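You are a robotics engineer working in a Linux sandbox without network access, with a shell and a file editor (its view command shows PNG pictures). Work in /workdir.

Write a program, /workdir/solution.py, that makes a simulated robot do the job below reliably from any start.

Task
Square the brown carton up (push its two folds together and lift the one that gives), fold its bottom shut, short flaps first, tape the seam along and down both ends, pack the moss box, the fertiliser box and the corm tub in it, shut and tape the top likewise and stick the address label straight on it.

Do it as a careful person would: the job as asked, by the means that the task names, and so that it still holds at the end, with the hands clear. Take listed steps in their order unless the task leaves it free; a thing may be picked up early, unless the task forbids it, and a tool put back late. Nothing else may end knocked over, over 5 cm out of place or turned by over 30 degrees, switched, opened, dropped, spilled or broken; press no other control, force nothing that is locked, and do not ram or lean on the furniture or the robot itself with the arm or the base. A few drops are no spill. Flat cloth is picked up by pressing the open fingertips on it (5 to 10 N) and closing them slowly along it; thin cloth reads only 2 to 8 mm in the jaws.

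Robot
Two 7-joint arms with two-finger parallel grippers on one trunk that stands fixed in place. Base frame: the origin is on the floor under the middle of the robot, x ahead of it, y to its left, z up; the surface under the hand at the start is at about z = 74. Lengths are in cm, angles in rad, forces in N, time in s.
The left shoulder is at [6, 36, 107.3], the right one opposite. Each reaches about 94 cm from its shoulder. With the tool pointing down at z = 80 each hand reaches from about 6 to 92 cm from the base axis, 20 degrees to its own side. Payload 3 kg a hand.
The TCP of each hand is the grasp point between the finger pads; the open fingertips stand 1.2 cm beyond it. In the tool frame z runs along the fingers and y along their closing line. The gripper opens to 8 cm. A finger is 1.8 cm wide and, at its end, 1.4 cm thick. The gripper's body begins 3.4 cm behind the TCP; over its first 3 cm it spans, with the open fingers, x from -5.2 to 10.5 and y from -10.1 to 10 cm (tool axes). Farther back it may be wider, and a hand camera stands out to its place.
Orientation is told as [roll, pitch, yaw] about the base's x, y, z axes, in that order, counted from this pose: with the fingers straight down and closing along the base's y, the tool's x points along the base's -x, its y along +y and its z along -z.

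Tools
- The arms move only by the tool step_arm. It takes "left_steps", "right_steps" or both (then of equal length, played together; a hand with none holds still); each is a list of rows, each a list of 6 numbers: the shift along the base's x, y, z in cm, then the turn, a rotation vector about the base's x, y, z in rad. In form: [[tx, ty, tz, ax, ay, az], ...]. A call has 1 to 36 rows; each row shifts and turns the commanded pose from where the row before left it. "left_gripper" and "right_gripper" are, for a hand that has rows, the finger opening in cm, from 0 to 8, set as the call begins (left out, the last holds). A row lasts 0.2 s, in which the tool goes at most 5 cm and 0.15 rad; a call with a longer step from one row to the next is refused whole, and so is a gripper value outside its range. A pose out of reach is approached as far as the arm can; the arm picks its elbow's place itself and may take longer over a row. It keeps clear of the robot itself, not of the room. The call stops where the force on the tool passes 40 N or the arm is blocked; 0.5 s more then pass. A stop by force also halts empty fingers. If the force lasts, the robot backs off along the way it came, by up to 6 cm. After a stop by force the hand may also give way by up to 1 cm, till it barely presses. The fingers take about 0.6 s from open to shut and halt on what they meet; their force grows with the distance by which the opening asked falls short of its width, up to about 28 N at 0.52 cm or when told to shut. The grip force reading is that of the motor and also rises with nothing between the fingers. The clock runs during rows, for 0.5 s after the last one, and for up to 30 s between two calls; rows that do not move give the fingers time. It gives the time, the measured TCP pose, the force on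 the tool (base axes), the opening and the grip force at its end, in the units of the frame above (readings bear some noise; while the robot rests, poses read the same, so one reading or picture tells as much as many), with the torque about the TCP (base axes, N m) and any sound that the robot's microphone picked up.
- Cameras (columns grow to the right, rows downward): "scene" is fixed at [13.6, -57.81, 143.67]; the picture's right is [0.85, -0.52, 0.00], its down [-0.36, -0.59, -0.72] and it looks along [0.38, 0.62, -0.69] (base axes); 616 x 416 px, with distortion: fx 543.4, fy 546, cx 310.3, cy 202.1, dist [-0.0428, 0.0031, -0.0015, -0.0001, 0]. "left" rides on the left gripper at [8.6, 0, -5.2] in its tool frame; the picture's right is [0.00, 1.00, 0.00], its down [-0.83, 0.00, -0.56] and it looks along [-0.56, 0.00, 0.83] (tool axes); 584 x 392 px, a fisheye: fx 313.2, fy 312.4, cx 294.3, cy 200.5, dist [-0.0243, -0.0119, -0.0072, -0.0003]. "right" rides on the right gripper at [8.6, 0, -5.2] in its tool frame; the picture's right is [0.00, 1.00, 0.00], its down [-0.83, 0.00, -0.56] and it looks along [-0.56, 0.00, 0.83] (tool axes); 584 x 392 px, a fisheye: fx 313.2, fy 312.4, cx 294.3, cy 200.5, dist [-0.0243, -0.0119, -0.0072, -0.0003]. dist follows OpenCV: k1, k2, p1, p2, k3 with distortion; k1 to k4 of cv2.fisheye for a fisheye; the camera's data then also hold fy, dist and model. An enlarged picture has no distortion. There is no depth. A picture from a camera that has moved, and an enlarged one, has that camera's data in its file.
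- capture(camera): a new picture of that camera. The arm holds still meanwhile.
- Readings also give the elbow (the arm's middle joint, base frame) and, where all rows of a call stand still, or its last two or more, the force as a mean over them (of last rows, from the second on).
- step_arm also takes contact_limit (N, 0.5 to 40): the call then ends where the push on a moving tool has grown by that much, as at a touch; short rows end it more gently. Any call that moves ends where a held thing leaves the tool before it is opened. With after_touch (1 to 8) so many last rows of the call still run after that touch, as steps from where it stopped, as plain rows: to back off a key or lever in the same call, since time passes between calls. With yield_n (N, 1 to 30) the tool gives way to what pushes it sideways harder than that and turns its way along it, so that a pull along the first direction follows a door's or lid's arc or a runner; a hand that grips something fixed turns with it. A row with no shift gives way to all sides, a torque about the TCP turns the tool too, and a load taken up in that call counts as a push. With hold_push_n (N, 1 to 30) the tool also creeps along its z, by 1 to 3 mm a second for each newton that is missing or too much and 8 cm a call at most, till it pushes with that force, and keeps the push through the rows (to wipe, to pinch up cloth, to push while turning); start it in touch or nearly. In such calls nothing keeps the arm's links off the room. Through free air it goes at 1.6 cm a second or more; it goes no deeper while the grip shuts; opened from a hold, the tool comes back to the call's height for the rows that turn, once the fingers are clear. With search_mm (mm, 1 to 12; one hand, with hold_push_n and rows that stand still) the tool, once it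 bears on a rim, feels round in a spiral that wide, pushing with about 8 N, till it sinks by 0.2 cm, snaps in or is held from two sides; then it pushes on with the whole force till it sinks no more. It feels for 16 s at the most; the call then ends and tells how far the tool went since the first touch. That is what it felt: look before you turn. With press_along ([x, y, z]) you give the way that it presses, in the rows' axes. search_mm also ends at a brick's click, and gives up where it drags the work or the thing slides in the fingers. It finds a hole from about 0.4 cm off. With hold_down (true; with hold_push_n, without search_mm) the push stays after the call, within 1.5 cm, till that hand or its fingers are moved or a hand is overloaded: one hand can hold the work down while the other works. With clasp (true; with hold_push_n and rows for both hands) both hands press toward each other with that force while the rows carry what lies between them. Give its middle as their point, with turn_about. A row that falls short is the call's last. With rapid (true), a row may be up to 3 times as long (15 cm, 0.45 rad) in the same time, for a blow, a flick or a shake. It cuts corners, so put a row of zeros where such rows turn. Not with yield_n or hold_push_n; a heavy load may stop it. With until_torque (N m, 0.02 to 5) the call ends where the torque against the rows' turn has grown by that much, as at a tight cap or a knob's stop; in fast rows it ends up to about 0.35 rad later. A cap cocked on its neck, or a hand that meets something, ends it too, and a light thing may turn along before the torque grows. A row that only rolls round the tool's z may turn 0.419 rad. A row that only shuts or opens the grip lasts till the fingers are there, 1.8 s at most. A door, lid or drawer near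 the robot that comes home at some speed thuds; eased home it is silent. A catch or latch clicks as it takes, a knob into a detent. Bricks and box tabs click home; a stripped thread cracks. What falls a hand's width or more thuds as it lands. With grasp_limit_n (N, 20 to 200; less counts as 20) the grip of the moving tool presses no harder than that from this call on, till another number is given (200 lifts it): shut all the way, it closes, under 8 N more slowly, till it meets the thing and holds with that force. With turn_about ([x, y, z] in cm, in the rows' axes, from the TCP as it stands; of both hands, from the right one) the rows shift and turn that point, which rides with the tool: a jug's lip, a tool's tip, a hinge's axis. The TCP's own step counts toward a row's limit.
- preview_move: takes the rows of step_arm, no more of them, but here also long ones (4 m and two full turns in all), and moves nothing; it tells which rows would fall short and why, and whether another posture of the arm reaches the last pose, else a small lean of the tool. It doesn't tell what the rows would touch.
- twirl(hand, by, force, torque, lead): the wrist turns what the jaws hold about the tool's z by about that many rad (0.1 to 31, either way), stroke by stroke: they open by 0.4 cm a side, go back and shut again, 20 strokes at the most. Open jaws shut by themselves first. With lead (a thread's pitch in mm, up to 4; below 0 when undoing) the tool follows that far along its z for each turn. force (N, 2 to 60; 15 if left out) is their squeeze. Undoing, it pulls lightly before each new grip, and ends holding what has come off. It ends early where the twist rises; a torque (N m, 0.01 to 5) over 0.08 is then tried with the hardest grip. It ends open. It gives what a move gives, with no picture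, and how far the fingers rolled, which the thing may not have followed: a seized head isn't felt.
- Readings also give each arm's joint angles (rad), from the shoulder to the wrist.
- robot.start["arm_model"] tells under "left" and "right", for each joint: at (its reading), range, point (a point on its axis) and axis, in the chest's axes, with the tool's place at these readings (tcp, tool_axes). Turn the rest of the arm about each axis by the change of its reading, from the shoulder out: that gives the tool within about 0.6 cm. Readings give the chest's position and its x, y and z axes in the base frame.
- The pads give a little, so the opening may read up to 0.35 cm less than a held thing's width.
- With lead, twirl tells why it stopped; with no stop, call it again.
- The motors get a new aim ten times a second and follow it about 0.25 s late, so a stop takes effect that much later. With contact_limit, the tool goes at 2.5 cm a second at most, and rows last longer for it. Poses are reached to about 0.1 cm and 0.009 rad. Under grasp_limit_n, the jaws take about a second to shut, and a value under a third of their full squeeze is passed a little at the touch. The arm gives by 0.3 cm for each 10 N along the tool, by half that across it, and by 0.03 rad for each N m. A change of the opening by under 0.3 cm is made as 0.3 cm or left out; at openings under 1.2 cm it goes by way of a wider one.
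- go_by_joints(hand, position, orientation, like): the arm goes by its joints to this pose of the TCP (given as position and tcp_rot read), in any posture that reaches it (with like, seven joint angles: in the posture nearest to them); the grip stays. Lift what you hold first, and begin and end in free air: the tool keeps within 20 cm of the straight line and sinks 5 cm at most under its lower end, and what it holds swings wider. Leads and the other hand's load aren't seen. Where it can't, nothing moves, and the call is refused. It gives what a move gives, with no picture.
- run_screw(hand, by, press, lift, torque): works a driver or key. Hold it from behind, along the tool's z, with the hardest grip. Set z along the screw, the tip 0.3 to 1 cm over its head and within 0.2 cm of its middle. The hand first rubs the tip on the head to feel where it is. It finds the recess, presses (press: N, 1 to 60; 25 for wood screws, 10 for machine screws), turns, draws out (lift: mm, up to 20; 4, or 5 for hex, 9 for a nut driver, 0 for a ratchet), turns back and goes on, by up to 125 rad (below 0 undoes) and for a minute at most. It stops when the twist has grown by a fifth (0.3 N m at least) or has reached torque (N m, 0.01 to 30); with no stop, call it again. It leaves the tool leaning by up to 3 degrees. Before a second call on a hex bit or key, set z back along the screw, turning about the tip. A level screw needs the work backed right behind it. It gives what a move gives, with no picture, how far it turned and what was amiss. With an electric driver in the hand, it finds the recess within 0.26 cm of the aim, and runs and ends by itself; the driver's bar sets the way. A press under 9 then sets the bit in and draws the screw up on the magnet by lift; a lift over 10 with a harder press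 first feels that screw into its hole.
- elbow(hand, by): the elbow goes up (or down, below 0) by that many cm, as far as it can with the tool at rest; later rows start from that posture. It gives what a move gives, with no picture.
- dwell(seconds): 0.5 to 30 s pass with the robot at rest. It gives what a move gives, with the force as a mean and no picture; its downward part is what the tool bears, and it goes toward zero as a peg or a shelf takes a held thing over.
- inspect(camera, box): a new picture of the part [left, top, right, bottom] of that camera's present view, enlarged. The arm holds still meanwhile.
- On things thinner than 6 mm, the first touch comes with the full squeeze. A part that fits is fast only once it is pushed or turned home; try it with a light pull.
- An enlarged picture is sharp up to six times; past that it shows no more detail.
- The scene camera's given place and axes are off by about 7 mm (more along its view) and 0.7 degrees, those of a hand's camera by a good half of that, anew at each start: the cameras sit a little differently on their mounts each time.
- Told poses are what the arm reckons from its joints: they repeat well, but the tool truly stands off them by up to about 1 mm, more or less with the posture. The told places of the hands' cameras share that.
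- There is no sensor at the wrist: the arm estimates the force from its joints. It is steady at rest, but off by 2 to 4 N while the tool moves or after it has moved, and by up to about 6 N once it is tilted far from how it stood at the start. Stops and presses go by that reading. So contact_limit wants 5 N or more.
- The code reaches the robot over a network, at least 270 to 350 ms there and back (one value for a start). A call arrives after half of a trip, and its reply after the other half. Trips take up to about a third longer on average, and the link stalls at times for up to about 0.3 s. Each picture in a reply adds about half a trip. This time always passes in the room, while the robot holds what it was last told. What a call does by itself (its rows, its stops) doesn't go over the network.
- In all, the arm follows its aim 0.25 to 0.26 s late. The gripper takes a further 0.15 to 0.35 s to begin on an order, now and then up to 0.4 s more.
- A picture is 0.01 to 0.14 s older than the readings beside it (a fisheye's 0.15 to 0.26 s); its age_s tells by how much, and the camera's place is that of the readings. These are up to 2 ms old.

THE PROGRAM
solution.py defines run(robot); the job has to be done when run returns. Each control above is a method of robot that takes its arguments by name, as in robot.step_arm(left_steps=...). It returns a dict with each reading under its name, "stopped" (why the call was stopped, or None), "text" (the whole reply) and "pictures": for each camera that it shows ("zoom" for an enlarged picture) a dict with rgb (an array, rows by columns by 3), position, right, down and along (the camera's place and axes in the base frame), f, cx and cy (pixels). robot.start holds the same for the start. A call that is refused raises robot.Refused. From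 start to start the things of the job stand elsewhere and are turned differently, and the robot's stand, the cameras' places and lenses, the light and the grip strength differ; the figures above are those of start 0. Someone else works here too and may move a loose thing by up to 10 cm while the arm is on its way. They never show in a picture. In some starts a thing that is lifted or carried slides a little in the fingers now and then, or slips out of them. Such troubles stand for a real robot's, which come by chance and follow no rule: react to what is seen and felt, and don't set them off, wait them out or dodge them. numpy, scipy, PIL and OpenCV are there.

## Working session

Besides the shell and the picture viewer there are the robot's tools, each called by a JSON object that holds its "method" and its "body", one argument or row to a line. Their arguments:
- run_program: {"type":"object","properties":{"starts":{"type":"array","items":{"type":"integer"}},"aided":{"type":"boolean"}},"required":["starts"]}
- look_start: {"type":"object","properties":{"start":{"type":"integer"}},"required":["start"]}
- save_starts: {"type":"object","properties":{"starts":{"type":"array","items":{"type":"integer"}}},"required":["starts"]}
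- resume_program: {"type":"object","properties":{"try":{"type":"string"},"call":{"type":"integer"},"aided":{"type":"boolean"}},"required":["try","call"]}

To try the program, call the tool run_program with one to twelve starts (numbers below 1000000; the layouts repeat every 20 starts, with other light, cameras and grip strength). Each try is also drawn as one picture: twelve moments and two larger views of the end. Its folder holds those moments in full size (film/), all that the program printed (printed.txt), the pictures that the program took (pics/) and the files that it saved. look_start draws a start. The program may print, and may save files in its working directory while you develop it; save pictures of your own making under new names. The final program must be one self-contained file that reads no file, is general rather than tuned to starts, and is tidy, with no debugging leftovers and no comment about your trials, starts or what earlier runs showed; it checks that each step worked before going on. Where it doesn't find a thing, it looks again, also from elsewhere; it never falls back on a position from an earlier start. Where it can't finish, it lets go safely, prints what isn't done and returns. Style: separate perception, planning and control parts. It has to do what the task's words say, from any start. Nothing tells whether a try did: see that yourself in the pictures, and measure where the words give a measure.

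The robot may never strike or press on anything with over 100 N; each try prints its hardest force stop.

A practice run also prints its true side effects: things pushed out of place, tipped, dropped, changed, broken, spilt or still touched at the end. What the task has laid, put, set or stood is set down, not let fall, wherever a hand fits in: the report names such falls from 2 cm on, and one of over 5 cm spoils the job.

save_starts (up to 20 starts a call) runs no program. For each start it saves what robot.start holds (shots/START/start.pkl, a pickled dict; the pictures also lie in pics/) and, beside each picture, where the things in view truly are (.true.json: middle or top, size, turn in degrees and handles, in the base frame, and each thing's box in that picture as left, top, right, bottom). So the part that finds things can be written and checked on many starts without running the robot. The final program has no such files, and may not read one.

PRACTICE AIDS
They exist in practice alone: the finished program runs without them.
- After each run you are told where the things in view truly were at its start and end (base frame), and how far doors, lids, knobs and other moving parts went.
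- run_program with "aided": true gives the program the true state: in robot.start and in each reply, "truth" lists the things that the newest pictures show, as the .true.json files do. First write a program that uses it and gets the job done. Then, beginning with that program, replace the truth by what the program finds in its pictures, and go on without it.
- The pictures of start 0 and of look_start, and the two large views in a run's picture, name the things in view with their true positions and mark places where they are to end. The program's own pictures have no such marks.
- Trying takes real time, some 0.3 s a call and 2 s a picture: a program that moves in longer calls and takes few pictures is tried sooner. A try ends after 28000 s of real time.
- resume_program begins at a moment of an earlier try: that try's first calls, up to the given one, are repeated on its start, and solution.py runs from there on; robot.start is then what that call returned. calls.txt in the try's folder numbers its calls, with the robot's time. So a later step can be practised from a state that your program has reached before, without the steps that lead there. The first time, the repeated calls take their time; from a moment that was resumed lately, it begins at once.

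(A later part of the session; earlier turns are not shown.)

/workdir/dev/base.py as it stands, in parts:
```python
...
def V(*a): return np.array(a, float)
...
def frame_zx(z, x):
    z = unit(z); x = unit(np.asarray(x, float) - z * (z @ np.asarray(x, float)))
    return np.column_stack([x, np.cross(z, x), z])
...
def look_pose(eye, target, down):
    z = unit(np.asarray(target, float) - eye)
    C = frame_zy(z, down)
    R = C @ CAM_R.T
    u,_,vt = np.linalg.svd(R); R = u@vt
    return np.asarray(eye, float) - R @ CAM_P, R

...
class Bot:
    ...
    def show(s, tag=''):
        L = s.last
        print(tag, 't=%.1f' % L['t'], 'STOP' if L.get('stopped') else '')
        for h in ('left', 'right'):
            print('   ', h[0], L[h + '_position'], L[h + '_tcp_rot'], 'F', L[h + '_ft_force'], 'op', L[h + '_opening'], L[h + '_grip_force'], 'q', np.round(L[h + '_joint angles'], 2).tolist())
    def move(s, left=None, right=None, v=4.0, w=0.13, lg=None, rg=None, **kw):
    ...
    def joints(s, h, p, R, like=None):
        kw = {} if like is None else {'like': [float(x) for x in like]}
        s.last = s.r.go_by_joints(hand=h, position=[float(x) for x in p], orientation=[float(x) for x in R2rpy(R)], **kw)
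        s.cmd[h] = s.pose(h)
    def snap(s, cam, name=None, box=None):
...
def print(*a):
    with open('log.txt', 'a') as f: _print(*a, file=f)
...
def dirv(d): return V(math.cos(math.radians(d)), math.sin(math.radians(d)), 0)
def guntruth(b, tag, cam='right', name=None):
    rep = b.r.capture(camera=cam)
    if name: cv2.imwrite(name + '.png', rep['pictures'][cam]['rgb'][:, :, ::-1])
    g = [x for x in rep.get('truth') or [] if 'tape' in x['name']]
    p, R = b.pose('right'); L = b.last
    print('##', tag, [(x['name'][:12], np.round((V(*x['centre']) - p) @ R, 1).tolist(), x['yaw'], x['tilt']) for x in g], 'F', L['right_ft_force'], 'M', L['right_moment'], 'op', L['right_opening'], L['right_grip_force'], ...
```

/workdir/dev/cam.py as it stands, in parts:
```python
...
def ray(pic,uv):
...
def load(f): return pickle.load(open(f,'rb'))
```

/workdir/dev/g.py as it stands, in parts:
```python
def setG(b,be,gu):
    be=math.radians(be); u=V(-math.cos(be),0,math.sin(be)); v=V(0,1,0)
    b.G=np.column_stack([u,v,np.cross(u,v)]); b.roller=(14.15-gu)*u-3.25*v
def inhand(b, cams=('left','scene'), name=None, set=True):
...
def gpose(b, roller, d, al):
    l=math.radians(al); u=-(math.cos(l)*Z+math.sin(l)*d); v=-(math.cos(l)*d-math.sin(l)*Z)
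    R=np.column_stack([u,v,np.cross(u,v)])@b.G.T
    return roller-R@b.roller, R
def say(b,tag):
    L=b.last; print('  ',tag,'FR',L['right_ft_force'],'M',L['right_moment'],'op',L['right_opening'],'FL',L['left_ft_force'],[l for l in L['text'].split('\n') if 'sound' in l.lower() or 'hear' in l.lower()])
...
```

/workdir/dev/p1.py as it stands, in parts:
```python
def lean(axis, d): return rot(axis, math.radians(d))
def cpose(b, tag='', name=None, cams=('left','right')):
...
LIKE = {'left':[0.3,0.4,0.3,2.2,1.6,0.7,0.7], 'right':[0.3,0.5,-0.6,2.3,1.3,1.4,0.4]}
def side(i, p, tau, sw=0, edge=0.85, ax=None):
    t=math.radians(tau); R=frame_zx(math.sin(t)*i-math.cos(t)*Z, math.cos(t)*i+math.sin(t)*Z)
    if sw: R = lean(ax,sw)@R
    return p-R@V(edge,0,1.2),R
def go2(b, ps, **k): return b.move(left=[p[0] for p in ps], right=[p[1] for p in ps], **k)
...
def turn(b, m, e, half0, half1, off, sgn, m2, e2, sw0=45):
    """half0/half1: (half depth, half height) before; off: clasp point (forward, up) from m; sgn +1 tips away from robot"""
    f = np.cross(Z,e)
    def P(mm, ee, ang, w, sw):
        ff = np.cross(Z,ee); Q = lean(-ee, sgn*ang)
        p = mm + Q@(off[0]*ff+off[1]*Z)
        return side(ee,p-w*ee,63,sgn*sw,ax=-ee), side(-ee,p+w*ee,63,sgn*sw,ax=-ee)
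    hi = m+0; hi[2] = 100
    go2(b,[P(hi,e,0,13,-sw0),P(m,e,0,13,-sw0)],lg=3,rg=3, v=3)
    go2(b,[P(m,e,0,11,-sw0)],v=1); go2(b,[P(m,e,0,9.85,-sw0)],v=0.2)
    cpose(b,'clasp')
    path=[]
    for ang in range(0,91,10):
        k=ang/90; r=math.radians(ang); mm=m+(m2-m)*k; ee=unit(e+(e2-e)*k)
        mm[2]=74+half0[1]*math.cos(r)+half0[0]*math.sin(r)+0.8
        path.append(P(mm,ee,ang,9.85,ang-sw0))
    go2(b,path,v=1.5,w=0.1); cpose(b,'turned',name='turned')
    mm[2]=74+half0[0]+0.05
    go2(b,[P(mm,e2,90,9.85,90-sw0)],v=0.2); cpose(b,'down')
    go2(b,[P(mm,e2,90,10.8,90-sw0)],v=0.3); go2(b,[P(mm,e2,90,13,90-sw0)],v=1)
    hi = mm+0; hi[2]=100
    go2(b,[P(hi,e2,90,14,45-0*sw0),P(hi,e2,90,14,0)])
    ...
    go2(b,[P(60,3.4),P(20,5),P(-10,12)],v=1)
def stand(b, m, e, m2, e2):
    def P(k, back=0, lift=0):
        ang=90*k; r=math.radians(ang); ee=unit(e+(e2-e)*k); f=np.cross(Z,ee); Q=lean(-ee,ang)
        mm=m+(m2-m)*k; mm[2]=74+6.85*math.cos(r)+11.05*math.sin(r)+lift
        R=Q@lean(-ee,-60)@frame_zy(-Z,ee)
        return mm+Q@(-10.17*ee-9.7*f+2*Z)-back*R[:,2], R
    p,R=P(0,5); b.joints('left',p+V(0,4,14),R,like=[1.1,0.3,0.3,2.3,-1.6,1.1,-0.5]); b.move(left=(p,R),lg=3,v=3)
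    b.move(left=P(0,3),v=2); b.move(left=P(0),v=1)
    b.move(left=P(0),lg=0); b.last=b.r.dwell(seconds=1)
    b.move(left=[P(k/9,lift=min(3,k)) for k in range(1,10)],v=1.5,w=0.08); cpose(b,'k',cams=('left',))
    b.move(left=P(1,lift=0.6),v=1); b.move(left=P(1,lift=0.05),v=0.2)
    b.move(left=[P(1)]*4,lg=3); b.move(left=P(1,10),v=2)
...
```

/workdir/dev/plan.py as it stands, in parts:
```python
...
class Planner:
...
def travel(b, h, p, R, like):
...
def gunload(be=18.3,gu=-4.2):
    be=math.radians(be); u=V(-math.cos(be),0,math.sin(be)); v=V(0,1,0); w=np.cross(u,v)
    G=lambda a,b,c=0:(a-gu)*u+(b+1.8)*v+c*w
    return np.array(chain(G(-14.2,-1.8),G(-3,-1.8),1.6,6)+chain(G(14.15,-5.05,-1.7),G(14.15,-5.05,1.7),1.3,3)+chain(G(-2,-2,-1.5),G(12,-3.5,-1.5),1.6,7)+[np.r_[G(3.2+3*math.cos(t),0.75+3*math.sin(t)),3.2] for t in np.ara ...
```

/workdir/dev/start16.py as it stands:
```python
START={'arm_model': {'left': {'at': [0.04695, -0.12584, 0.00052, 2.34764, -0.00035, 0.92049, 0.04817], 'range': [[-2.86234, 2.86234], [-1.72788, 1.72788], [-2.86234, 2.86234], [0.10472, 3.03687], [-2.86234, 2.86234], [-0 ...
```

```bash
cd /workdir && ./lg; rm -f /tmp/a.png; ./pv 3 0.7 l1 l2 l3 stop; tail -2 $(./last)/calls.txt
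```

```text
   s-10.7 FR [1.9, -1.2, -0.1] M [0.09, 0.27, -0.16] op 2.23 FL [-1.2, -3.0, 17.8] []
   s-10.5 FR [2.3, -0.8, -1.2] M [-0.01, 0.13, -0.23] op 2.21 FL [-1.3, -2.8, 18.1] []
   s-9.8 FR [0.4, 1.0, 3.2] M [0.37, 0.21, -0.22] op 2.21 FL [-1.3, -2.8, 17.7] ['heard: rip']
   s-8.5 FR [2.5, 0.0, 7.7] M [0.24, 0.19, -0.04] op 2.21 FL [-1.3, -2.6, 17.9] []
   s-7 FR [0.3, -1.8, 7.3] M [0.23, 0.27, -0.27] op 2.21 FL [-1.3, -2.9, 17.7] ['heard: rip']
   s-5.5 FR [1.9, -0.6, 7.1] M [0.06, 0.28, -0.27] op 2.21 FL [-1.3, -2.7, 17.9] ['heard: rip']
## c C[43.7, -20.1, 85.1] y-82.0 t90 BBF=90.4 BTF=1 BW=90.9 FBF=90.4 FTF=3.1 LBF=90 RBF=90 RW=89.1  FL [0.3, -1.5, -1.5] FR [1.8, -0.7, 7.6]
   m [ 50.3  -19.25  85.1 ] e [ 0.14 -0.99  0.  ] t [-0. -0. -1.]
   rel FR [1.8, -0.7, 7.6] M [0.07, 0.29, -0.27] op 2.21 FL [0.3, -1.5, -1.5] []
 t=263.6 
    l [36.35, -12.53, 96.33] [-0.002, -0.91, 0.538] F [0.0, -2.7, -0.5] op 8.0 0.1 q [-0.72, -1.04, 1.79, 2.05, 0.13, 0.92, 1.61]
    r [50.04, -17.4, 109.31] [0.887, 1.088, 0.96] F [1.8, -0.8, 6.9] op 2.21 23.1 q [-0.09, 0.64, 0.47, 1.35, 0.26, 2.39, 0.16]
   travel left 3 2 dq 0.01 [-0.1, 0.5, 0.6, 2.7, 2.6, 1.6, -0.3]
## c C[43.7, -20.1, 85.1] y-82.0 t90 BBF=90.4 BTF=1 BW=90.9 FBF=90.4 FTF=3 LBF=90 LW=89.1 RBF=90 RW=89.1  FL [0.6, -0.1, -0.8] FR [1.5, -2.3, 7.2]
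   m [ 50.3 -19.2  85.1] e [ 0.14 -0.99  0.  ] t [-0. -0. -1.]
145 271.8 s inspect
146 272.3 s capture
```

View /tmp/a.png

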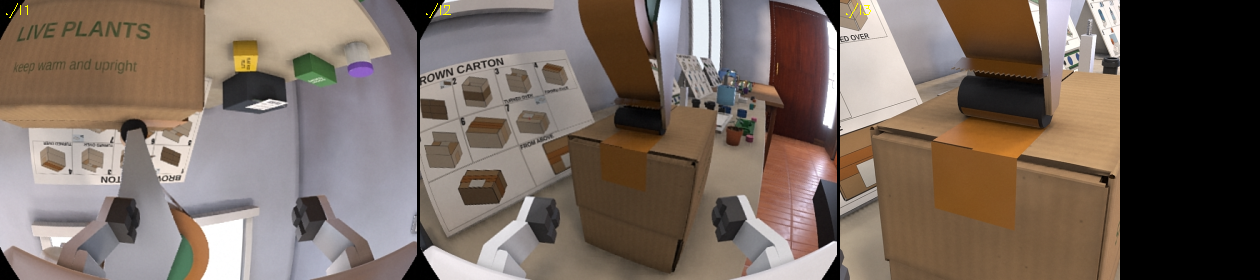

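```bash
cd /workdir && cat > dev/r2.py <<'E'
def run(robot):
    try: main(Bot(robot), robot)
    except Abort: pass
def main(b, robot):
    m=V(50.3,-19.22,85.1); d=dirv(-82.2); top=m+4.8*Z; f=np.cross(Z,d)
    setG(b,18.2,-4.17)
    P=lambda s,z,al=21: gpose(b,top+s*d+z*Z,d,al)
    b.move(right=[P(-5.5,0.95),P(6,0.95)],v=0.6); say(b,'top')
    L=lambda z,s=-7.5: side(d,top+s*d+z*Z,48,edge=-0.85)
    b.move(left=[L(5,-14),L(2)],v=2,lg=7); b.move(left=[L(-0.7)],v=0.3); say(b,'hold'); b.snap('left','l1')
    for s,z,al in ((8,1.0,35),(9.5,1.05,50),(10.3,1.05,60),(11.0,0.7,66),(11.3,0,70),(11.2,-1,70),(11.15,-2.5,70),(11.15,-4.5,70)):
        b.move(right=[P(s,z,al)],v=0.3,w=0.04); say(b,'s%g %g'%(s,z))
    inhand(b,('left',),set=False); b.show(); b.snap('left','l2'); b.snap('scene','s2')
    for al in (55,45,38,30,22):
        b.move(right=[P(11.45,-4.5,al)],v=0.5,w=0.04); say(b,'al%g'%al)
    b.snap('scene','s3')
E
./mkr
```

```text
(no output)
```

{"method": "resume_program", "body": {
  "try": "039_start16",
  "call": 146,
  "aided": true
}}

```text
start 16: the program ran to its end; ended at 323 s after 21 calls; force stops 0; side effects: carton back bottom is still touched; carton front bottom is still touched; cp gun is still touched; picture: runs/040_start16/film.png
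truly, at the start (base frame, cm): brown carton middle [46.3, -8.7, 74.2], turned -107.0 degrees; moss box middle [50.7, 20.8, 76.0], turned -178.0 degrees; brown carton inside top [42.5, -7.5, 80.8], turned -107.0 degrees; fertiliser box middle [50.4, 8.2, 75.5], turned 41.0 degrees; corm tub middle [40.1, 19.6, 76.6], turned 119.0 degrees; address label middle [63.3, 18.0, 81.5], turned -85.0 degrees; brown carton back top flap middle [50.1, -23.4, 75.0], turned to 0.0 degrees (shut 90.0, open 0.0); brown carton right top flap middle [48.7, -26.6, 74.4], turned to -0.0 degrees (shut 90.0, open 0.0); brown carton back wall middle [42.6, -21.1, 75.0], turned to 178.0 degrees (shut 90.0, open 0.0); label feeder middle [67.2, 18.3, 77.7], turned -85.0 degrees; brown carton front top flap middle [53.9, -11.0, 74.2], turned to 0.0 degrees (shut 90.0, open 0.0); brown carton right wall middle [41.5, -24.5, 74.4], turned to 2.0 degrees (shut 90.0, open 0.0); brown carton left top flap middle [54.5, -7.5, 74.8], turned to 0.0 degrees (shut 90.0, open 0.0); green tape gun middle [51.8, -42.9, 76.9], turned 2.0 degrees; brown carton left wall middle [47.3, -5.3, 74.8], turned to 2.0 degrees (shut 90.0, open 0.0); brown carton back bottom flap middle [35.0, -18.8, 75.0], turned to 0.0 degrees (shut 90.0, open 0.0)
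truly, at the end (base frame, cm): brown carton middle [43.7, -20.0, 85.1], turned -82.0 degrees; moss box middle [50.7, 20.8, 76.0], turned -178.0 degrees; brown carton inside top [50.3, -19.1, 89.1], turned -82.0 degrees; brown carton left bottom flap middle [49.3, -12.4, 89.3], turned to 90.0 degrees (shut 90.0, open 0.0); brown carton left wall middle [48.9, -9.1, 85.1], turned to 89.1 degrees (shut 90.0, open 0.0); green tape gun middle [52.1, -31.6, 100.2], turned 97.0 degrees; brown carton front bottom flap middle [47.0, -19.6, 89.7], turned to 90.4 degrees (shut 90.0, open 0.0); brown carton back bottom flap middle [53.6, -18.8, 89.7], turned to 90.3 degrees (shut 90.0, open 0.0); brown carton back wall middle [56.9, -18.3, 85.1], turned to 90.9 degrees (shut 90.0, open 0.0); brown carton right bottom flap middle [51.3, -26.0, 89.3], turned to 90.0 degrees (shut 90.0, open 0.0); brown carton front top flap middle [43.8, -20.0, 77.3], turned to 2.6 degrees (shut 90.0, open 0.0); brown carton right wall middle [51.7, -29.3, 85.1], turned to 89.1 degrees (shut 90.0, open 0.0); brown carton right top flap middle [51.7, -29.3, 77.7], turned to -0.0 degrees (shut 90.0, open 0.0); carton leaflet middle [80.7, -12.3, 87.3], turned -92.0 degrees; square post middle [61.7, -59.5, 83.2], turned -90.0 degrees; square post middle [68.3, -59.5, 83.2], turned -90.0 degrees
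truly, parts that move: brown carton back top flap turns from 90 (shut) to 0 (open) degrees: 0 at the start, 0 to 1 on the way, 1 at the end; brown carton right top flap turns from 90 (shut) to 0 (open) degrees: -0 at the start, -0 to -0 on the way, -0 at the end; brown carton back wall turns from 90 (shut) to 0 (open) degrees: 178 at the start, 90.9 to 178 on the way, 90.9 at the end; brown carton front top flap turns from 90 (shut) to 0 (open) degrees: 0 at the start, 0 to 3.2 on the way, 2.6 at the end; brown carton right wall turns from 90 (shut) to 0 (open) degrees: 2 at the start, 2 to 89.1 on the way, 89.1 at the end; brown carton left top flap turns from 90 (shut) to 0 (open) degrees: 0 at the start, 0 to 0 on the way, 0 at the end; brown carton left wall turns from 90 (shut) to 0 (open) degrees: 2 at the start, 2 to 89.1 on the way, 89.1 at the end; brown carton back bottom flap turns from 90 (shut) to 0 (open) degrees: 0 at the start, 0 to 90.4 on the way, 90.3 at the end
```

```bash
cd /workdir && ./lg; rm -f /tmp/a.png; ./pv 2 0.8 l1 l2 s2 s3 stop; tail -2 $(./last)/calls.txt
```

```text
   top FR [1.7, 0.3, 11.5] M [0.46, 0.11, -0.06] op 2.22 FL [0.6, 0.0, -0.8] ['heard: rip, rip, rip, rip']
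   hold FR [1.4, -2.4, 12.0] M [0.46, 0.06, -0.27] op 2.22 FL [1.5, -0.6, 14.7] []
   s8 1 FR [1.1, -1.7, 5.3] M [0.15, 0.11, -0.28] op 2.26 FL [1.3, -0.3, 14.2] ['heard: rip']
   s9.5 1.05 FR [1.4, -2.1, 2.4] M [-0.1, 0.1, -0.06] op 2.23 FL [1.1, -1.0, 13.8] ['heard: rip']
   s10.3 1.05 FR [2.5, -2.8, 2.6] M [-0.15, 0.11, -0.11] op 2.23 FL [0.9, -1.0, 14.4] []
   s11 0.7 FR [1.9, -4.3, 0.9] M [-0.6, -0.12, -0.03] op 2.21 FL [0.6, -1.0, 14.6] []
   s11.3 0 FR [1.5, -3.5, -1.1] M [-0.69, -0.08, -0.16] op 2.21 FL [0.5, -0.9, 15.0] ['heard: rip']
   s11.2 -1 FR [2.5, -5.9, -1.7] M [-0.81, 0.06, -0.16] op 2.21 FL [0.6, -1.0, 14.4] []
   s11.15 -2.5 FR [2.5, -6.6, -2.5] M [-0.9, 0.24, -0.29] op 2.21 FL [0.6, -1.0, 15.0] []
   s11.15 -4.5 FR [3.7, -7.6, -0.8] M [-1.03, -0.04, -0.32] op 2.21 FL [0.5, -1.0, 14.6] ['heard: rip']
   beta 19.0 len 4.16 vy 1.61 97.0 90 []
 t=309.4 
    l [49.24, -11.5, 91.3] [-0.005, 0.847, 1.705] F [0.5, -1.0, 14.6] op 7.0 0.0 q [0.13, 0.51, 0.77, 2.07, 1.53, 0.18, 0.94]
    r [54.16, -46.21, 94.42] [1.454, 0.356, 1.368] F [3.7, -7.6, -0.8] op 2.21 23.3 q [-0.5, 1.09, 0.51, 1.04, -0.22, 2.56, -0.96]
   al55 FR [1.0, -4.3, -2.7] M [-0.53, 0.12, -0.4] op 2.21 FL [0.8, -1.7, 13.4] []
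   al45 FR [1.2, -3.5, -5.4] M [-0.4, 0.32, -0.31] op 2.21 FL [1.0, -1.5, 14.2] []
   al38 FR [1.7, -4.3, -2.7] M [-0.44, 0.01, -0.38] op 2.21 FL [1.0, -1.5, 14.8] []
   al30 FR [1.8, -5.8, -2.5] M [-0.75, 0.1, -0.37] op 2.21 FL [0.9, -1.3, 15.3] ['heard: snap']
   al22 FR [1.4, -9.2, 2.2] M [-1.0, -0.03, -0.26] op 2.23 FL [0.9, -0.5, 14.1] []
166 322.4 s step_arm
167 322.8 s capture
```

View /tmp/a.png

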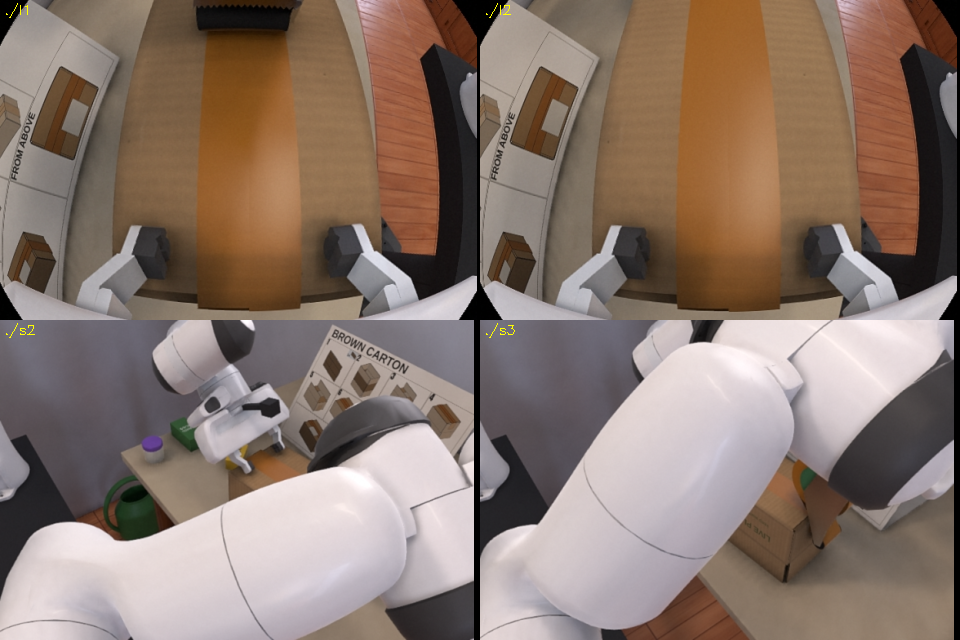

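```bash
cd /workdir
cat > dev/r2.py <<'E'
def run(robot):
    try: main(Bot(robot), robot)
    except Abort: pass
def main(b, robot):
    m=V(50.3,-19.22,85.1); d=dirv(-82.2); top=m+4.8*Z; f=np.cross(Z,d)
    setG(b,18.6,-4.17)
    P=lambda s,z,al=21: gpose(b,top+s*d+z*Z,d,al)
    b.move(right=[P(13,-4.5,25),P(16,-3,25)],v=0.6); say(b,'off')
    L=lambda z,s=-7.5: side(d,top+s*d+z*Z,48,edge=-0.85)
    b.move(left=[L(2),L(10,-16)],v=1.5)
    b.pl=Planner(START); b.pl.boxes['c']=(m,np.column_stack([d,f,Z]),V(11,7,5)); b.pl.load['right']=gunload()
    b.pl.boxes['l']=(V(88,-20,87),np.eye(3),V(8,60,13)); b.pl.boxes['n']=(V(58,-70,83),np.eye(3),V(20,13,10))
    g=V(51.8,-42.9,76.9); u=dirv(2); v=np.cross(Z,u); t=math.radians(18.6)
    p = g -4.17*u - 1.8*v; R = frame_zx(math.sin(t)*u-math.cos(t)*Z, -u)
    travel(b,'right',p+18*Z,R,[-0.34, -0.48, 0.12, 2.7, 0.22, 0.64, -0.42]); inhand(b,('right',))
    b.move(right=(p+1.5*Z,R),v=2); say(b,'above')
    b.move(right=(p-0.05*Z,R),v=0.2); say(b,'down')
    b.move(right=[(p-0.05*Z,R)]*4,rg=4.5); b.move(right=(p+14*Z,R),v=2); guntruth(b,'put')
    travel(b,'right',*look_pose(top+28*d+5*Z,top+10*d-3*Z,-Z),LIKE['right']); b.snap('right','r1')
    b.pl.load['right']=None
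    m,e,t=cpose(b,'m')
    for h,i in (('left',e),('right',-e)):
        p = m-20*i; p[2]=104
        travel(b,h,*side(i,p,55),LIKE[h])
    b.show()
E
./mkr
```

```text
(no output)
```

{"method": "resume_program", "body": {
  "try": "040_start16",
  "call": 167,
  "aided": true
}}

```text
start 16: the program ran to its end; ended at 355 s after 17 calls; force stops 0; side effects: none; picture: runs/041_start16/film.png
truly, at the start (base frame, cm): brown carton middle [46.3, -8.7, 74.2], turned -107.0 degrees; moss box middle [50.7, 20.8, 76.0], turned -178.0 degrees; brown carton inside top [42.5, -7.5, 80.8], turned -107.0 degrees; fertiliser box middle [50.4, 8.2, 75.5], turned 41.0 degrees; corm tub middle [40.1, 19.6, 76.6], turned 119.0 degrees; address label middle [63.3, 18.0, 81.5], turned -85.0 degrees; brown carton back top flap middle [50.1, -23.4, 75.0], turned to 0.0 degrees (shut 90.0, open 0.0); brown carton right top flap middle [48.7, -26.6, 74.4], turned to -0.0 degrees (shut 90.0, open 0.0); brown carton back wall middle [42.6, -21.1, 75.0], turned to 178.0 degrees (shut 90.0, open 0.0); label feeder middle [67.2, 18.3, 77.7], turned -85.0 degrees; brown carton front top flap middle [53.9, -11.0, 74.2], turned to 0.0 degrees (shut 90.0, open 0.0); brown carton right wall middle [41.5, -24.5, 74.4], turned to 2.0 degrees (shut 90.0, open 0.0); brown carton left top flap middle [54.5, -7.5, 74.8], turned to 0.0 degrees (shut 90.0, open 0.0); green tape gun middle [51.8, -42.9, 76.9], turned 2.0 degrees; brown carton left wall middle [47.3, -5.3, 74.8], turned to 2.0 degrees (shut 90.0, open 0.0); brown carton back bottom flap middle [35.0, -18.8, 75.0], turned to 0.0 degrees (shut 90.0, open 0.0)
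truly, at the end (base frame, cm): brown carton middle [43.7, -20.0, 85.1], turned -82.0 degrees; moss box middle [50.7, 20.8, 76.0], turned -178.0 degrees; brown carton inside top [50.4, -19.1, 89.1], turned -82.0 degrees; fertiliser box middle [56.1, 6.1, 75.5], turned 39.0 degrees; corm tub middle [40.1, 19.6, 76.6], turned 119.0 degrees; address label middle [63.3, 18.0, 81.5], turned -85.0 degrees; green tape gun middle [51.9, -43.0, 76.9], turned 2.0 degrees; brown carton right wall middle [51.8, -29.3, 85.1], turned to 89.1 degrees (shut 90.0, open 0.0); brown carton right bottom flap middle [51.4, -26.0, 89.3], turned to 90.0 degrees (shut 90.0, open 0.0); brown carton left bottom flap middle [49.4, -12.4, 89.3], turned to 90.0 degrees (shut 90.0, open 0.0); brown carton right top flap middle [51.8, -29.3, 77.7], turned to -0.0 degrees (shut 90.0, open 0.0); brown carton left wall middle [49.0, -9.1, 85.1], turned to 89.1 degrees (shut 90.0, open 0.0); brown carton front bottom flap middle [47.0, -19.6, 89.7], turned to 90.4 degrees (shut 90.0, open 0.0); brown carton back bottom flap middle [53.7, -18.8, 89.7], turned to 90.3 degrees (shut 90.0, open 0.0); square post middle [63.0, -59.5, 83.2], turned -90.0 degrees; seedling pot middle [52.6, -59.6, 78.0], turned -171.0 degrees
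truly, parts that move: brown carton back top flap turns from 90 (shut) to 0 (open) degrees: 0 at the start, 0 to 0 on the way, 0 at the end; brown carton right top flap turns from 90 (shut) to 0 (open) degrees: -0 at the start, -0 to -0 on the way, -0 at the end; brown carton back wall turns from 90 (shut) to 0 (open) degrees: 178 at the start, 90.9 to 178 on the way, 90.9 at the end; brown carton front top flap turns from 90 (shut) to 0 (open) degrees: 0 at the start, 0 to 3 on the way, 1.8 at the end; brown carton right wall turns from 90 (shut) to 0 (open) degrees: 2 at the start, 2 to 89.1 on the way, 89.1 at the end; brown carton left top flap turns from 90 (shut) to 0 (open) degrees: 0 at the start, 0 to 0 on the way, 0 at the end; brown carton left wall turns from 90 (shut) to 0 (open) degrees: 2 at the start, 2 to 89.1 on the way, 89.1 at the end; brown carton back bottom flap turns from 90 (shut) to 0 (open) degrees: 0 at the start, 0 to 90.4 on the way, 90.3 at the end
```

```bash
cd /workdir && ./lg; rm -f /tmp/a.png; ./pv 2 1 r1 stop; tail -2 $(./last)/calls.txt
```

```text
   off FR [3.1, -1.0, -3.5] M [-0.5, 0.31, -0.01] op 2.22 FL [0.9, -0.5, 13.9] []
   travel right 3 2 dq 0.01 [-0.3, -0.2, 0.1, 2.8, 0.3, 0.3, -0.5]
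   beta 18.7 len 4.25 vy 1.71 2.0 0 []
   above FR [1.8, -0.8, -4.0] M [0.1, 0.41, -0.06] op 2.21 FL [-0.8, -0.6, -0.3] []
   down FR [0.8, -0.6, -3.7] M [0.05, 0.24, -0.06] op 2.21 FL [-0.5, -0.9, -0.8] []
## put [('green tape g', [0.5, 1.8, 14.7], 2.0, 0)] F [0.6, -0.2, -2.1] M [0.03, -0.19, 0.04] op 4.49 0.1 []
stopped: stopped in row 1 (right hand): the arm was blocked (hand on something outside); the commanded pose is now the measured o
 t=353.0 STOP
    l [48.11, -2.99, 100.72] [0.005, 0.836, 1.714] F [0.7, 0.3, -1.5] op 7.0 0.0 q [-0.02, 0.04, 0.73, 2.34, 1.4, 0.5, 1.21]
    r [53.7, -40.46, 88.24] [3.02, 1.398, 1.594] F [3.3, 1.4, 1.0] op 4.49 0.0 q [-0.18, 0.88, -0.37, 1.8, 1.21, 2.22, 0.32]
## stop C[43.7, -20.0, 85.1] y-82.0 t90 BBF=90.3 BW=90.9 FBF=90.4 LBF=90 LW=89.1 RBF=90 RW=89.1  FL [0.7, 0.3, -1.5] FR [3.3, 1.4, 1.0]
183 354.0 s capture
184 354.6 s capture
```

View /tmp/a.png

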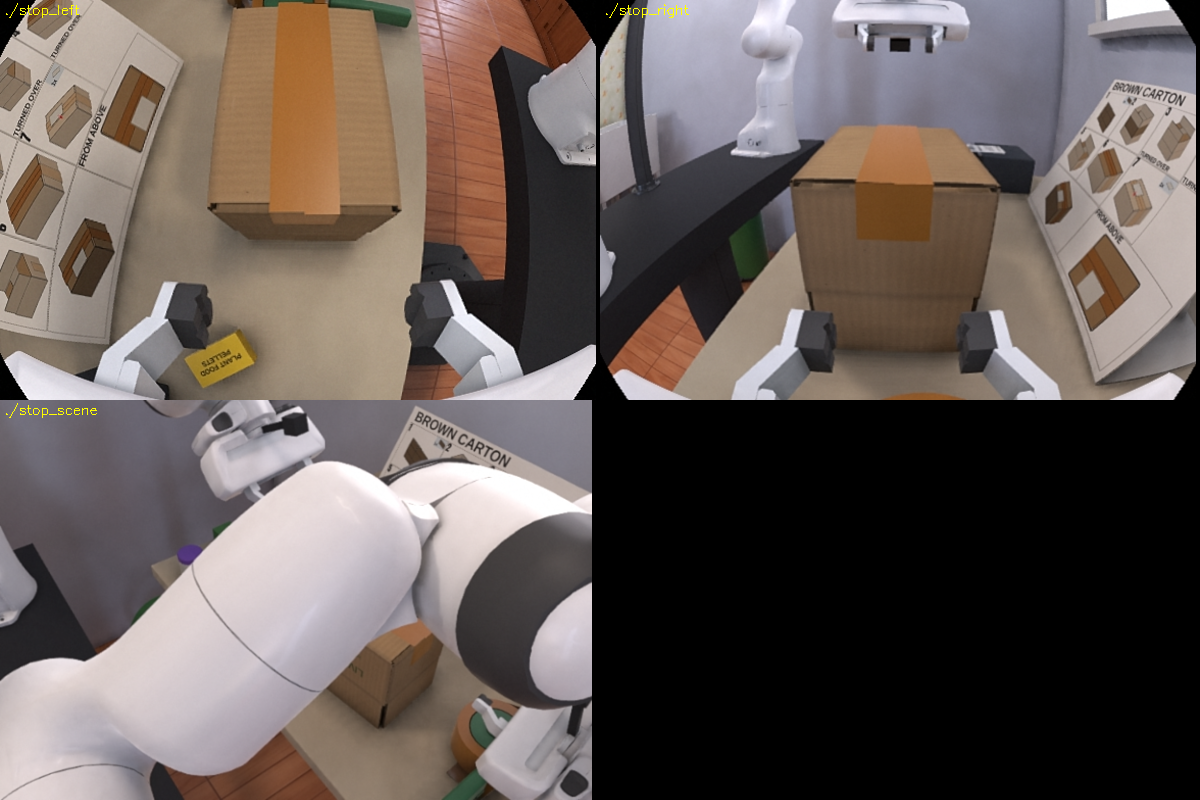

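```bash
cd /workdir && tail -18 runs/041_start16/calls.txt | tr '\n' ';'; cat > /tmp/o2.py <<'E'
import json,glob,sys; sys.path.insert(0,'/workdir/dev')
from cam import *
f=sorted(glob.glob('/workdir/runs/041_start16/pics/*_right.json'))[-1]
pic=json.load(open(f)); o=np.array(pic['position'])
for uv in ((44,180),(165,148)):
    r=ray(pic,uv); print(o+r*(74-o[2])/r[2])
E
python3 /tmp/o2.py
python3 - <<'E'
import json,glob,numpy as np
for s in range(20):
    T={}
    for f in glob.glob('/workdir/shots/%d/pics/*.true.json'%s):
        d=json.load(open(f))
        for x in (d if isinstance(d,list) else d.get('things',d)): T[x['name']+str(x.get('centre'))]=x
    o=[]
    for k,x in T.items():
        n=x['name']
        if 'carton' in n and n!='brown carton' and 'leaflet' not in n: continue
        if n=='address label': continue
        o.append((x['centre'][1],'%s(%d,%d%s)'%({'brown carton':'C','green tape gun':'GUN','label feeder':'FD','carton leaflet':'LF','moss box':'m','fertiliser box':'f','corm tub':'t'}.get(n,n[:14]),round(x['centre'][0]),round(x['centre'][1]),(';%d'%x['yaw'] if n=='brown carton' else '') if n in('brown carton','green tape gun','label feeder','carton leaflet','moss box','fertiliser box','corm tub') else ' h%d'%round(x['foot_top_z'][1]))))
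    print(s,' '.join(t for _,t in sorted(o,reverse=True)))
E
```

```text
167 322.8 s capture;168 325.9 s step_arm;169 328.8 s step_arm;170 330.7 s go_by_joints;171 333.9 s go_by_joints;172 335.2 s step_arm;173 335.6 s capture;174 338.6 s step_arm;175 341.1 s step_arm;176 343.2 s step_arm;177 345.6 s step_arm;178 346.0 s capture;179 348.4 s go_by_joints;180 351.6 s go_by_joints;181 353.0 s step_arm;182 353.4 s capture;183 354.0 s capture;184 354.6 s capture;[-19.19695806   1.70834807  74.        ]
[ 5.06674507 31.32507965 74.        ]
0 m(39,23) t(48,15) f(37,15) C(45,-3;-95)
1 f(59,10) FD(74,8) m(57,-1) t(47,-5) C(61,-18;-107) GUN(60,-53)
2 m(34,20) FD(54,16) t(30,9) f(40,9) C(36,-9;-55) GUN(45,-43)
3 f(57,11) m(45,11) FD(71,5) t(52,2) C(64,-15;-110) GUN(60,-46)
4 m(42,11) FD(59,8) f(43,2) t(34,-1) C(47,-17;-93)
5 f(37,20) FD(61,17) m(48,16) t(35,11) C(44,-6;-106) LF(80,-16) GUN(50,-36)
6 f(36,18) m(34,8) FD(60,8) t(48,6) C(42,-10;-106) LF(82,-12) GUN(49,-45)
7 m(51,21) FD(72,14) t(54,10) f(62,10) C(55,-8;-73) GUN(65,-41)
8 m(42,27) FD(61,24) t(35,16) f(47,14) C(38,-2;-97) LF(80,-3) GUN(49,-38)
9 m(47,4) FD(71,2) f(58,-2) t(44,-5) C(52,-22;-58)
10 m(50,25) FD(74,23) f(63,22) t(54,15) C(49,-2;-106) LF(87,-9) GUN(57,-37) square post(67,-54 h91)
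11 m(44,17) f(56,12) FD(70,12) t(45,6) C(52,-9;-88) GUN(60,-47)
12 m(56,16) t(44,13) FD(70,11) f(53,4) C(52,-12;-95) GUN(57,-43)
13 m(46,12) FD(72,8) f(55,6) t(47,-5) C(63,-15;-114)
14 f(44,6) m(32,5) FD(55,-2) t(32,-3) C(38,-24;-55) GUN(44,-54)
15 m(41,11) FD(54,8) t(30,3) f(40,2) C(47,-16;-91) LF(77,-17) GUN(45,-49)
16 m(51,21) t(40,20) FD(67,18) f(50,8) C(46,-9;-107) GUN(52,-43)
17 m(36,26) f(47,24) FD(58,19) t(37,16) C(46,-1;-43) LF(85,-2) GUN(51,-36)
18 m(32,9) FD(58,8) t(46,3) f(37,1) C(37,-14;-75) LF(77,-25)
19 FD(66,8) m(45,6) f(55,6) t(38,-10) C(54,-13;-89) GUN(54,-43)
```

```bash
cd /workdir && cat > dev/r2.py <<'E'
def run(robot):
    try: main(Bot(robot), robot)
    except Abort: pass
def main(b, robot):
    m=V(50.4,-19.22,85.1); e=dirv(-82.2); f=np.cross(Z,e)
    b.pl=Planner(START); b.pl.boxes['c']=(m,np.column_stack([e,f,Z]),V(11,7,5))
    b.pl.boxes['l']=(V(88,-20,87),np.eye(3),V(8,60,13)); b.pl.boxes['n']=(V(58,-70,83),np.eye(3),V(20,13,10))
    for h,i in (('right',-e),('left',e)):
        p = m-16*i; p[2]=100
        travel(b,h,*side(i,p,63),LIKE[h])
    b.show()
    turn(b,m,e,(6.85,11.1),None,(-2,0),1,V(50,-16,0),-Y)
    m,e,t=cpose(b,'lying',name='ly'); b.show()
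    p,R=b.cmd['right']; b.move(right=(p+V(0,-12,6),R))
    stand(b,m,e,V(46,-16,0),-Y)
    cpose(b,'up',name='up',cams=('left','right','scene')); b.show()
E
python3 - <<'E'
s=open('/workdir/dev/p1.py').read()
s=s.replace("mm[2]=74+6.85*math.cos(r)+11.05*math.sin(r)+lift","mm[2]=74+6.85*math.cos(r)+foot*math.sin(r)+lift").replace("def stand(b, m, e, m2, e2):","def stand(b, m, e, m2, e2, foot=4.9):")
s=s.replace("p,R=P(0,5); b.joints('left',p+V(0,4,14),R,like=[1.1,0.3,0.3,2.3,-1.6,1.1,-0.5])","p,R=P(0,5); travel(b,'left',p+V(0,4,14),R,[1.1,0.3,0.3,2.3,-1.6,1.1,-0.5])")
s=s.replace("lg=3,rg=3, v=3)\n    go2(b,[P(m,e,0,11,-sw0)],v=1)","lg=5,rg=5, v=3)\n    go2(b,[P(m,e,0,11,-sw0)],v=1)")
open('/workdir/dev/p1.py','w').write(s)
E
./mkr
```

```text
(no output)
```

{"method": "resume_program", "body": {
  "try": "041_start16",
  "call": 178,
  "aided": true
}}

```text
start 16: the program ran to its end; ended at 407 s after 36 calls; force stops 1, the hardest at 42 N; side effects: carton front bottom is still touched; picture: runs/042_start16/film.png
truly, at the start (base frame, cm): brown carton middle [46.3, -8.7, 74.2], turned -107.0 degrees; moss box middle [50.7, 20.8, 76.0], turned -178.0 degrees; brown carton inside top [42.5, -7.5, 80.8], turned -107.0 degrees; fertiliser box middle [50.4, 8.2, 75.5], turned 41.0 degrees; corm tub middle [40.1, 19.6, 76.6], turned 119.0 degrees; address label middle [63.3, 18.0, 81.5], turned -85.0 degrees; brown carton back top flap middle [50.1, -23.4, 75.0], turned to 0.0 degrees (shut 90.0, open 0.0); brown carton right top flap middle [48.7, -26.6, 74.4], turned to -0.0 degrees (shut 90.0, open 0.0); brown carton back wall middle [42.6, -21.1, 75.0], turned to 178.0 degrees (shut 90.0, open 0.0); label feeder middle [67.2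, 18.3, 77.7], turned -85.0 degrees; brown carton front top flap middle [53.9, -11.0, 74.2], turned to 0.0 degrees (shut 90.0, open 0.0); brown carton right wall middle [41.5, -24.5, 74.4], turned to 2.0 degrees (shut 90.0, open 0.0); brown carton left top flap middle [54.5, -7.5, 74.8], turned to 0.0 degrees (shut 90.0, open 0.0); green tape gun middle [51.8, -42.9, 76.9], turned 2.0 degrees; brown carton left wall middle [47.3, -5.3, 74.8], turned to 2.0 degrees (shut 90.0, open 0.0); brown carton back bottom flap middle [35.0, -18.8, 75.0], turned to 0.0 degrees (shut 90.0, open 0.0)
truly, at the end (base frame, cm): brown carton middle [43.4, -15.9, 85.1], turned -90.0 degrees; moss box middle [50.7, 20.8, 76.0], turned -178.0 degrees; brown carton inside top [50.1, -15.9, 89.1], turned -90.0 degrees; fertiliser box middle [56.1, 6.3, 75.5], turned 40.0 degrees; corm tub middle [40.1, 19.6, 76.6], turned 119.0 degrees; address label middle [63.3, 18.0, 81.5], turned -85.0 degrees; brown carton left bottom flap middle [50.1, -9.1, 89.3], turned to 90.0 degrees (shut 90.0, open 0.0); brown carton left wall middle [50.1, -5.8, 85.1], turned to 89.1 degrees (shut 90.0, open 0.0); brown carton front bottom flap middle [46.7, -15.9, 89.7], turned to 90.3 degrees (shut 90.0, open 0.0); brown carton back bottom flap middle [53.4, -16.1, 89.7], turned to 90.1 degrees (shut 90.0, open 0.0); brown carton left top flap middle [50.1, -5.8, 77.7], turned to 0.0 degrees (shut 90.0, open 0.0); brown carton back wall middle [56.8, -16.1, 85.1], turned to 90.9 degrees (shut 90.0, open 0.0); brown carton right bottom flap middle [50.1, -22.9, 89.3], turned to 90.0 degrees (shut 90.0, open 0.0); brown carton front top flap middle [43.4, -15.9, 77.3], turned to 0.1 degrees (shut 90.0,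 open 0.0); brown carton back top flap middle [56.8, -16.1, 77.3], turned to 0.2 degrees (shut 90.0, open 0.0); brown carton right wall middle [50.1, -26.2, 85.1], turned to 89.1 degrees (shut 90.0, open 0.0)
truly, parts that move: brown carton back top flap turns from 90 (shut) to 0 (open) degrees: 0 at the start, 0 to 1.3 on the way, 0.2 at the end; brown carton right top flap turns from 90 (shut) to 0 (open) degrees: -0 at the start, -0 to -0 on the way, -0 at the end; brown carton back wall turns from 90 (shut) to 0 (open) degrees: 178 at the start, 90.9 to 178 on the way, 90.9 at the end; brown carton front top flap turns from 90 (shut) to 0 (open) degrees: 0 at the start, -0.4 to 2.6 on the way, 0.1 at the end; brown carton right wall turns from 90 (shut) to 0 (open) degrees: 2 at the start, 2 to 89.1 on the way, 89.1 at the end; brown carton left top flap turns from 90 (shut) to 0 (open) degrees: 0 at the start, 0 to 0 on the way, 0 at the end; brown carton left wall turns from 90 (shut) to 0 (open) degrees: 2 at the start, 2 to 89.1 on the way, 89.1 at the end; brown carton back bottom flap turns from 90 (shut) to 0 (open) degrees: 0 at the start, 0 to 90.3 on the way, 90.1 at the end
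```

```bash
cd /workdir && ./lg; rm -f /tmp/a.png; ./pv 3 0.6 turned ly up stop; tail -2 $(./last)/calls.txt
```

```text
   travel right 3 2 dq 0.03 [0.3, 0.2, -0.7, 2.2, 1.0, 1.7, 0.6]
   travel left 2 1 dq 0.04 [0.2, 0.1, 0.4, 2.4, 1.8, 0.7, 0.8]
 t=354.6 
    l [48.05, -1.92, 99.86] [0.007, 1.093, 1.712] F [1.4, -0.4, -3.0] op 7.0 0.1 q [0.2, 0.05, 0.41, 2.38, 1.79, 0.72, 0.8]
    r [52.76, -36.5, 99.77] [0.002, 1.098, -1.435] F [2.4, 0.0, -0.6] op 4.49 0.1 q [0.36, 0.24, -0.76, 2.17, 1.0, 1.66, 0.6]
## clasp C[43.8, -20.2, 85.1] y-81.0 t90 BBF=90.3 BW=90.9 FBF=90.3 FTF=1.4 LBF=90 LW=89.1 RBF=90 RW=89.1 [light module {'name': 'light module', 'centre': [39.6, -65.2, 74.9], 'size': [2.6, 2.6, 1.8], 'yaw': 90.0, 'tilt': 0, 'foot_top_z': [7
   m [ 50.45 -19.25  85.1 ] e [ 0.15 -0.99  0.  ] t [-0. -0. -1.]
## turned C[43.1, -16.0, 85.1] y-89.0 t90 BBF=90.2 BTF=1.3 BW=90.9 FBF=90.3 LBF=90 LW=89.1 RBF=90 RW=89.1  FL [-1.1, 12.9, -0.4] FR [2.3, -11.7, 1.5]
   m [ 49.8 -16.   85.1] e [ 0.02 -1.    0.  ] t [-0. -0. -1.]
## down C[43.1, -16.0, 85.1] y-89.0 t90 BBF=90.2 BTF=1.3 BW=90.9 FBF=90.3 LBF=90 LW=89.1 RBF=90 RW=89.1  FL [-0.1, 13.9, -0.9] FR [1.8, -10.4, 9.1]
   m [ 49.75 -16.    85.1 ] e [ 0.01 -1.    0.  ] t [-0. -0. -1.]
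## lying C[43.0, -16.0, 85.1] y-89.0 t90 BBF=90.2 BTF=1.3 BW=90.9 FBF=90.3 LBF=90 LW=89.1 RBF=90 RW=89.1  FL [0.8, 1.6, -0.8] FR [2.2, -1.4, -1.0]
   m [ 49.75 -15.95  85.1 ] e [ 0.02 -1.    0.  ] t [-0. -0. -1.]
 t=377.9 
    l [50.04, -0.51, 101.8] [0.007, 1.096, 1.579] F [0.8, 1.6, -0.8] op 4.99 0.0 q [0.04, 0.07, 0.48, 2.32, 1.55, 0.86, 0.89]
    r [49.99, -31.5, 101.79] [0.002, 1.101, -1.566] F [2.2, -1.4, -1.0] op 4.99 0.1 q [0.45, -0.04, -0.72, 2.42, 1.03, 1.39, 0.74]
   travel left 2 2 dq 0.02 [0.9, -0.1, 0.2, 2.6, -1.5, 0.9, -0.8]
## k C[43.0, -16.0, 85.1] y-89.0 t90 BBF=90.2 BTF=1.3 BW=90.9 FBF=90.3 LBF=90 LW=89.1 RBF=90 RW=89.1  FL [-0.6, -0.1, -0.9] FR [1.8, -0.1, 0.2]
   m [ 49.75 -15.95  85.1 ] e [ 0.02 -1.    0.  ] t [-0. -0. -1.]
stopped: stopped in row 3 (left hand): the force on the tool passed its limit at 42 N (the readings are from after the stop); the
 t=405.4 STOP
    l [48.57, -5.69, 91.26] [0.017, -0.508, 3.138] F [0.2, 0.2, 1.1] op 0.0 0.3 q [0.31, 0.59, 0.44, 1.69, 0.11, 1.29, -2.47]
    r [49.96, -43.43, 107.79] [-0.003, 1.099, -1.571] F [2.1, -0.4, -1.0] op 4.99 0.0 q [0.29, 0.01, -0.84, 2.19, 0.87, 1.68, 0.76]
## stop C[43.4, -15.9, 85.1] y-90.0 t90 BBF=90.1 BW=90.9 FBF=90.3 LBF=90 LW=89.1 RBF=90 RW=89.1  FL [0.2, 0.2, 1.1] FR [2.1, -0.4, -1.0]
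213 406.4 s capture
214 407.0 s capture
```

View /tmp/a.png

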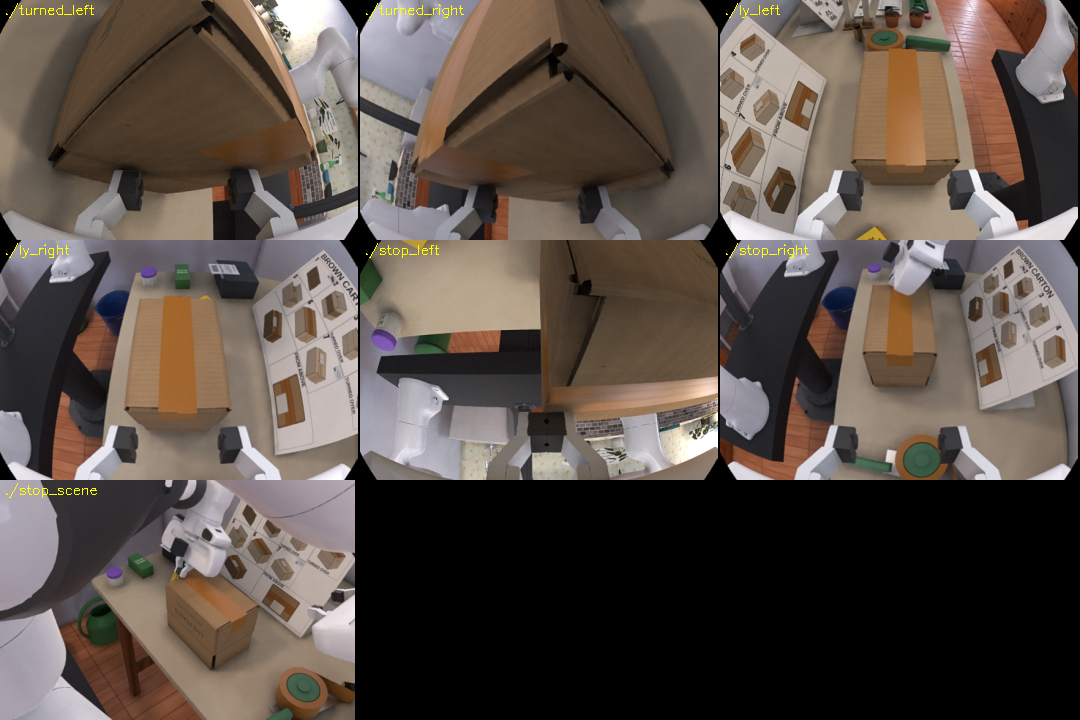

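```bash
cd /workdir && sed -n '179,196p' runs/042_start16/calls.txt | tr '\n' ';'; cat > dev/r2.py <<'E'
def run(robot):
    try: main(Bot(robot), robot)
    except Abort: pass
def main(b, robot):
    m=V(50.4,-19.22,85.1); e=dirv(-82.2); f=np.cross(Z,e); off=(-2,0); sw0=45
    def P(mm, ee, ang, w, sw):
        ff = np.cross(Z,ee); Q = lean(-ee, ang)
        p = mm + Q@(off[0]*ff+off[1]*Z)
        return side(ee,p-w*ee,63,sw,ax=-ee), side(-ee,p+w*ee,63,sw,ax=-ee)
    def rep(tag):
        rp=b.r.capture(camera='scene'); T={x['name']:x for x in rp['truth']}; c=T['brown carton']; print(tag,c['centre'],c['yaw'],c['tilt'],b.last['left_ft_force'],b.last['right_ft_force'],b.last['left_position'],b.last['left_opening'])
        cv2.imwrite(tag+'.png',rp['pictures']['scene']['rgb'][:,:,::-1])
    for h,p in zip(('left','right'),P(m,e,0,9.85,-sw0)): b.cmd[h]=p
    rep('a')
    go2(b,[P(m+3*Z,e,0,9.85,-sw0)],v=0.5); rep('b')
    for ang in (15,30,45,60,90):
        go2(b,[P(m+3*Z,e,ang-10,9.85,ang-10-sw0),P(m+3*Z,e,ang,9.85,ang-sw0)],v=1,w=0.06); rep('c%d'%ang)
E
./mkr
```

```text
179 348.2 s go_by_joints;180 350.7 s go_by_joints;181 351.8 s step_arm;182 353.6 s go_by_joints;183 354.6 s step_arm;184 357.9 s step_arm;185 359.2 s step_arm;186 361.3 s step_arm;187 361.8 s capture;188 362.4 s capture;189 367.3 s step_arm;190 367.7 s capture;191 368.3 s capture;192 370.2 s step_arm;193 370.6 s capture;194 371.1 s capture;195 373.1 s step_arm;196 374.6 s step_arm;
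```

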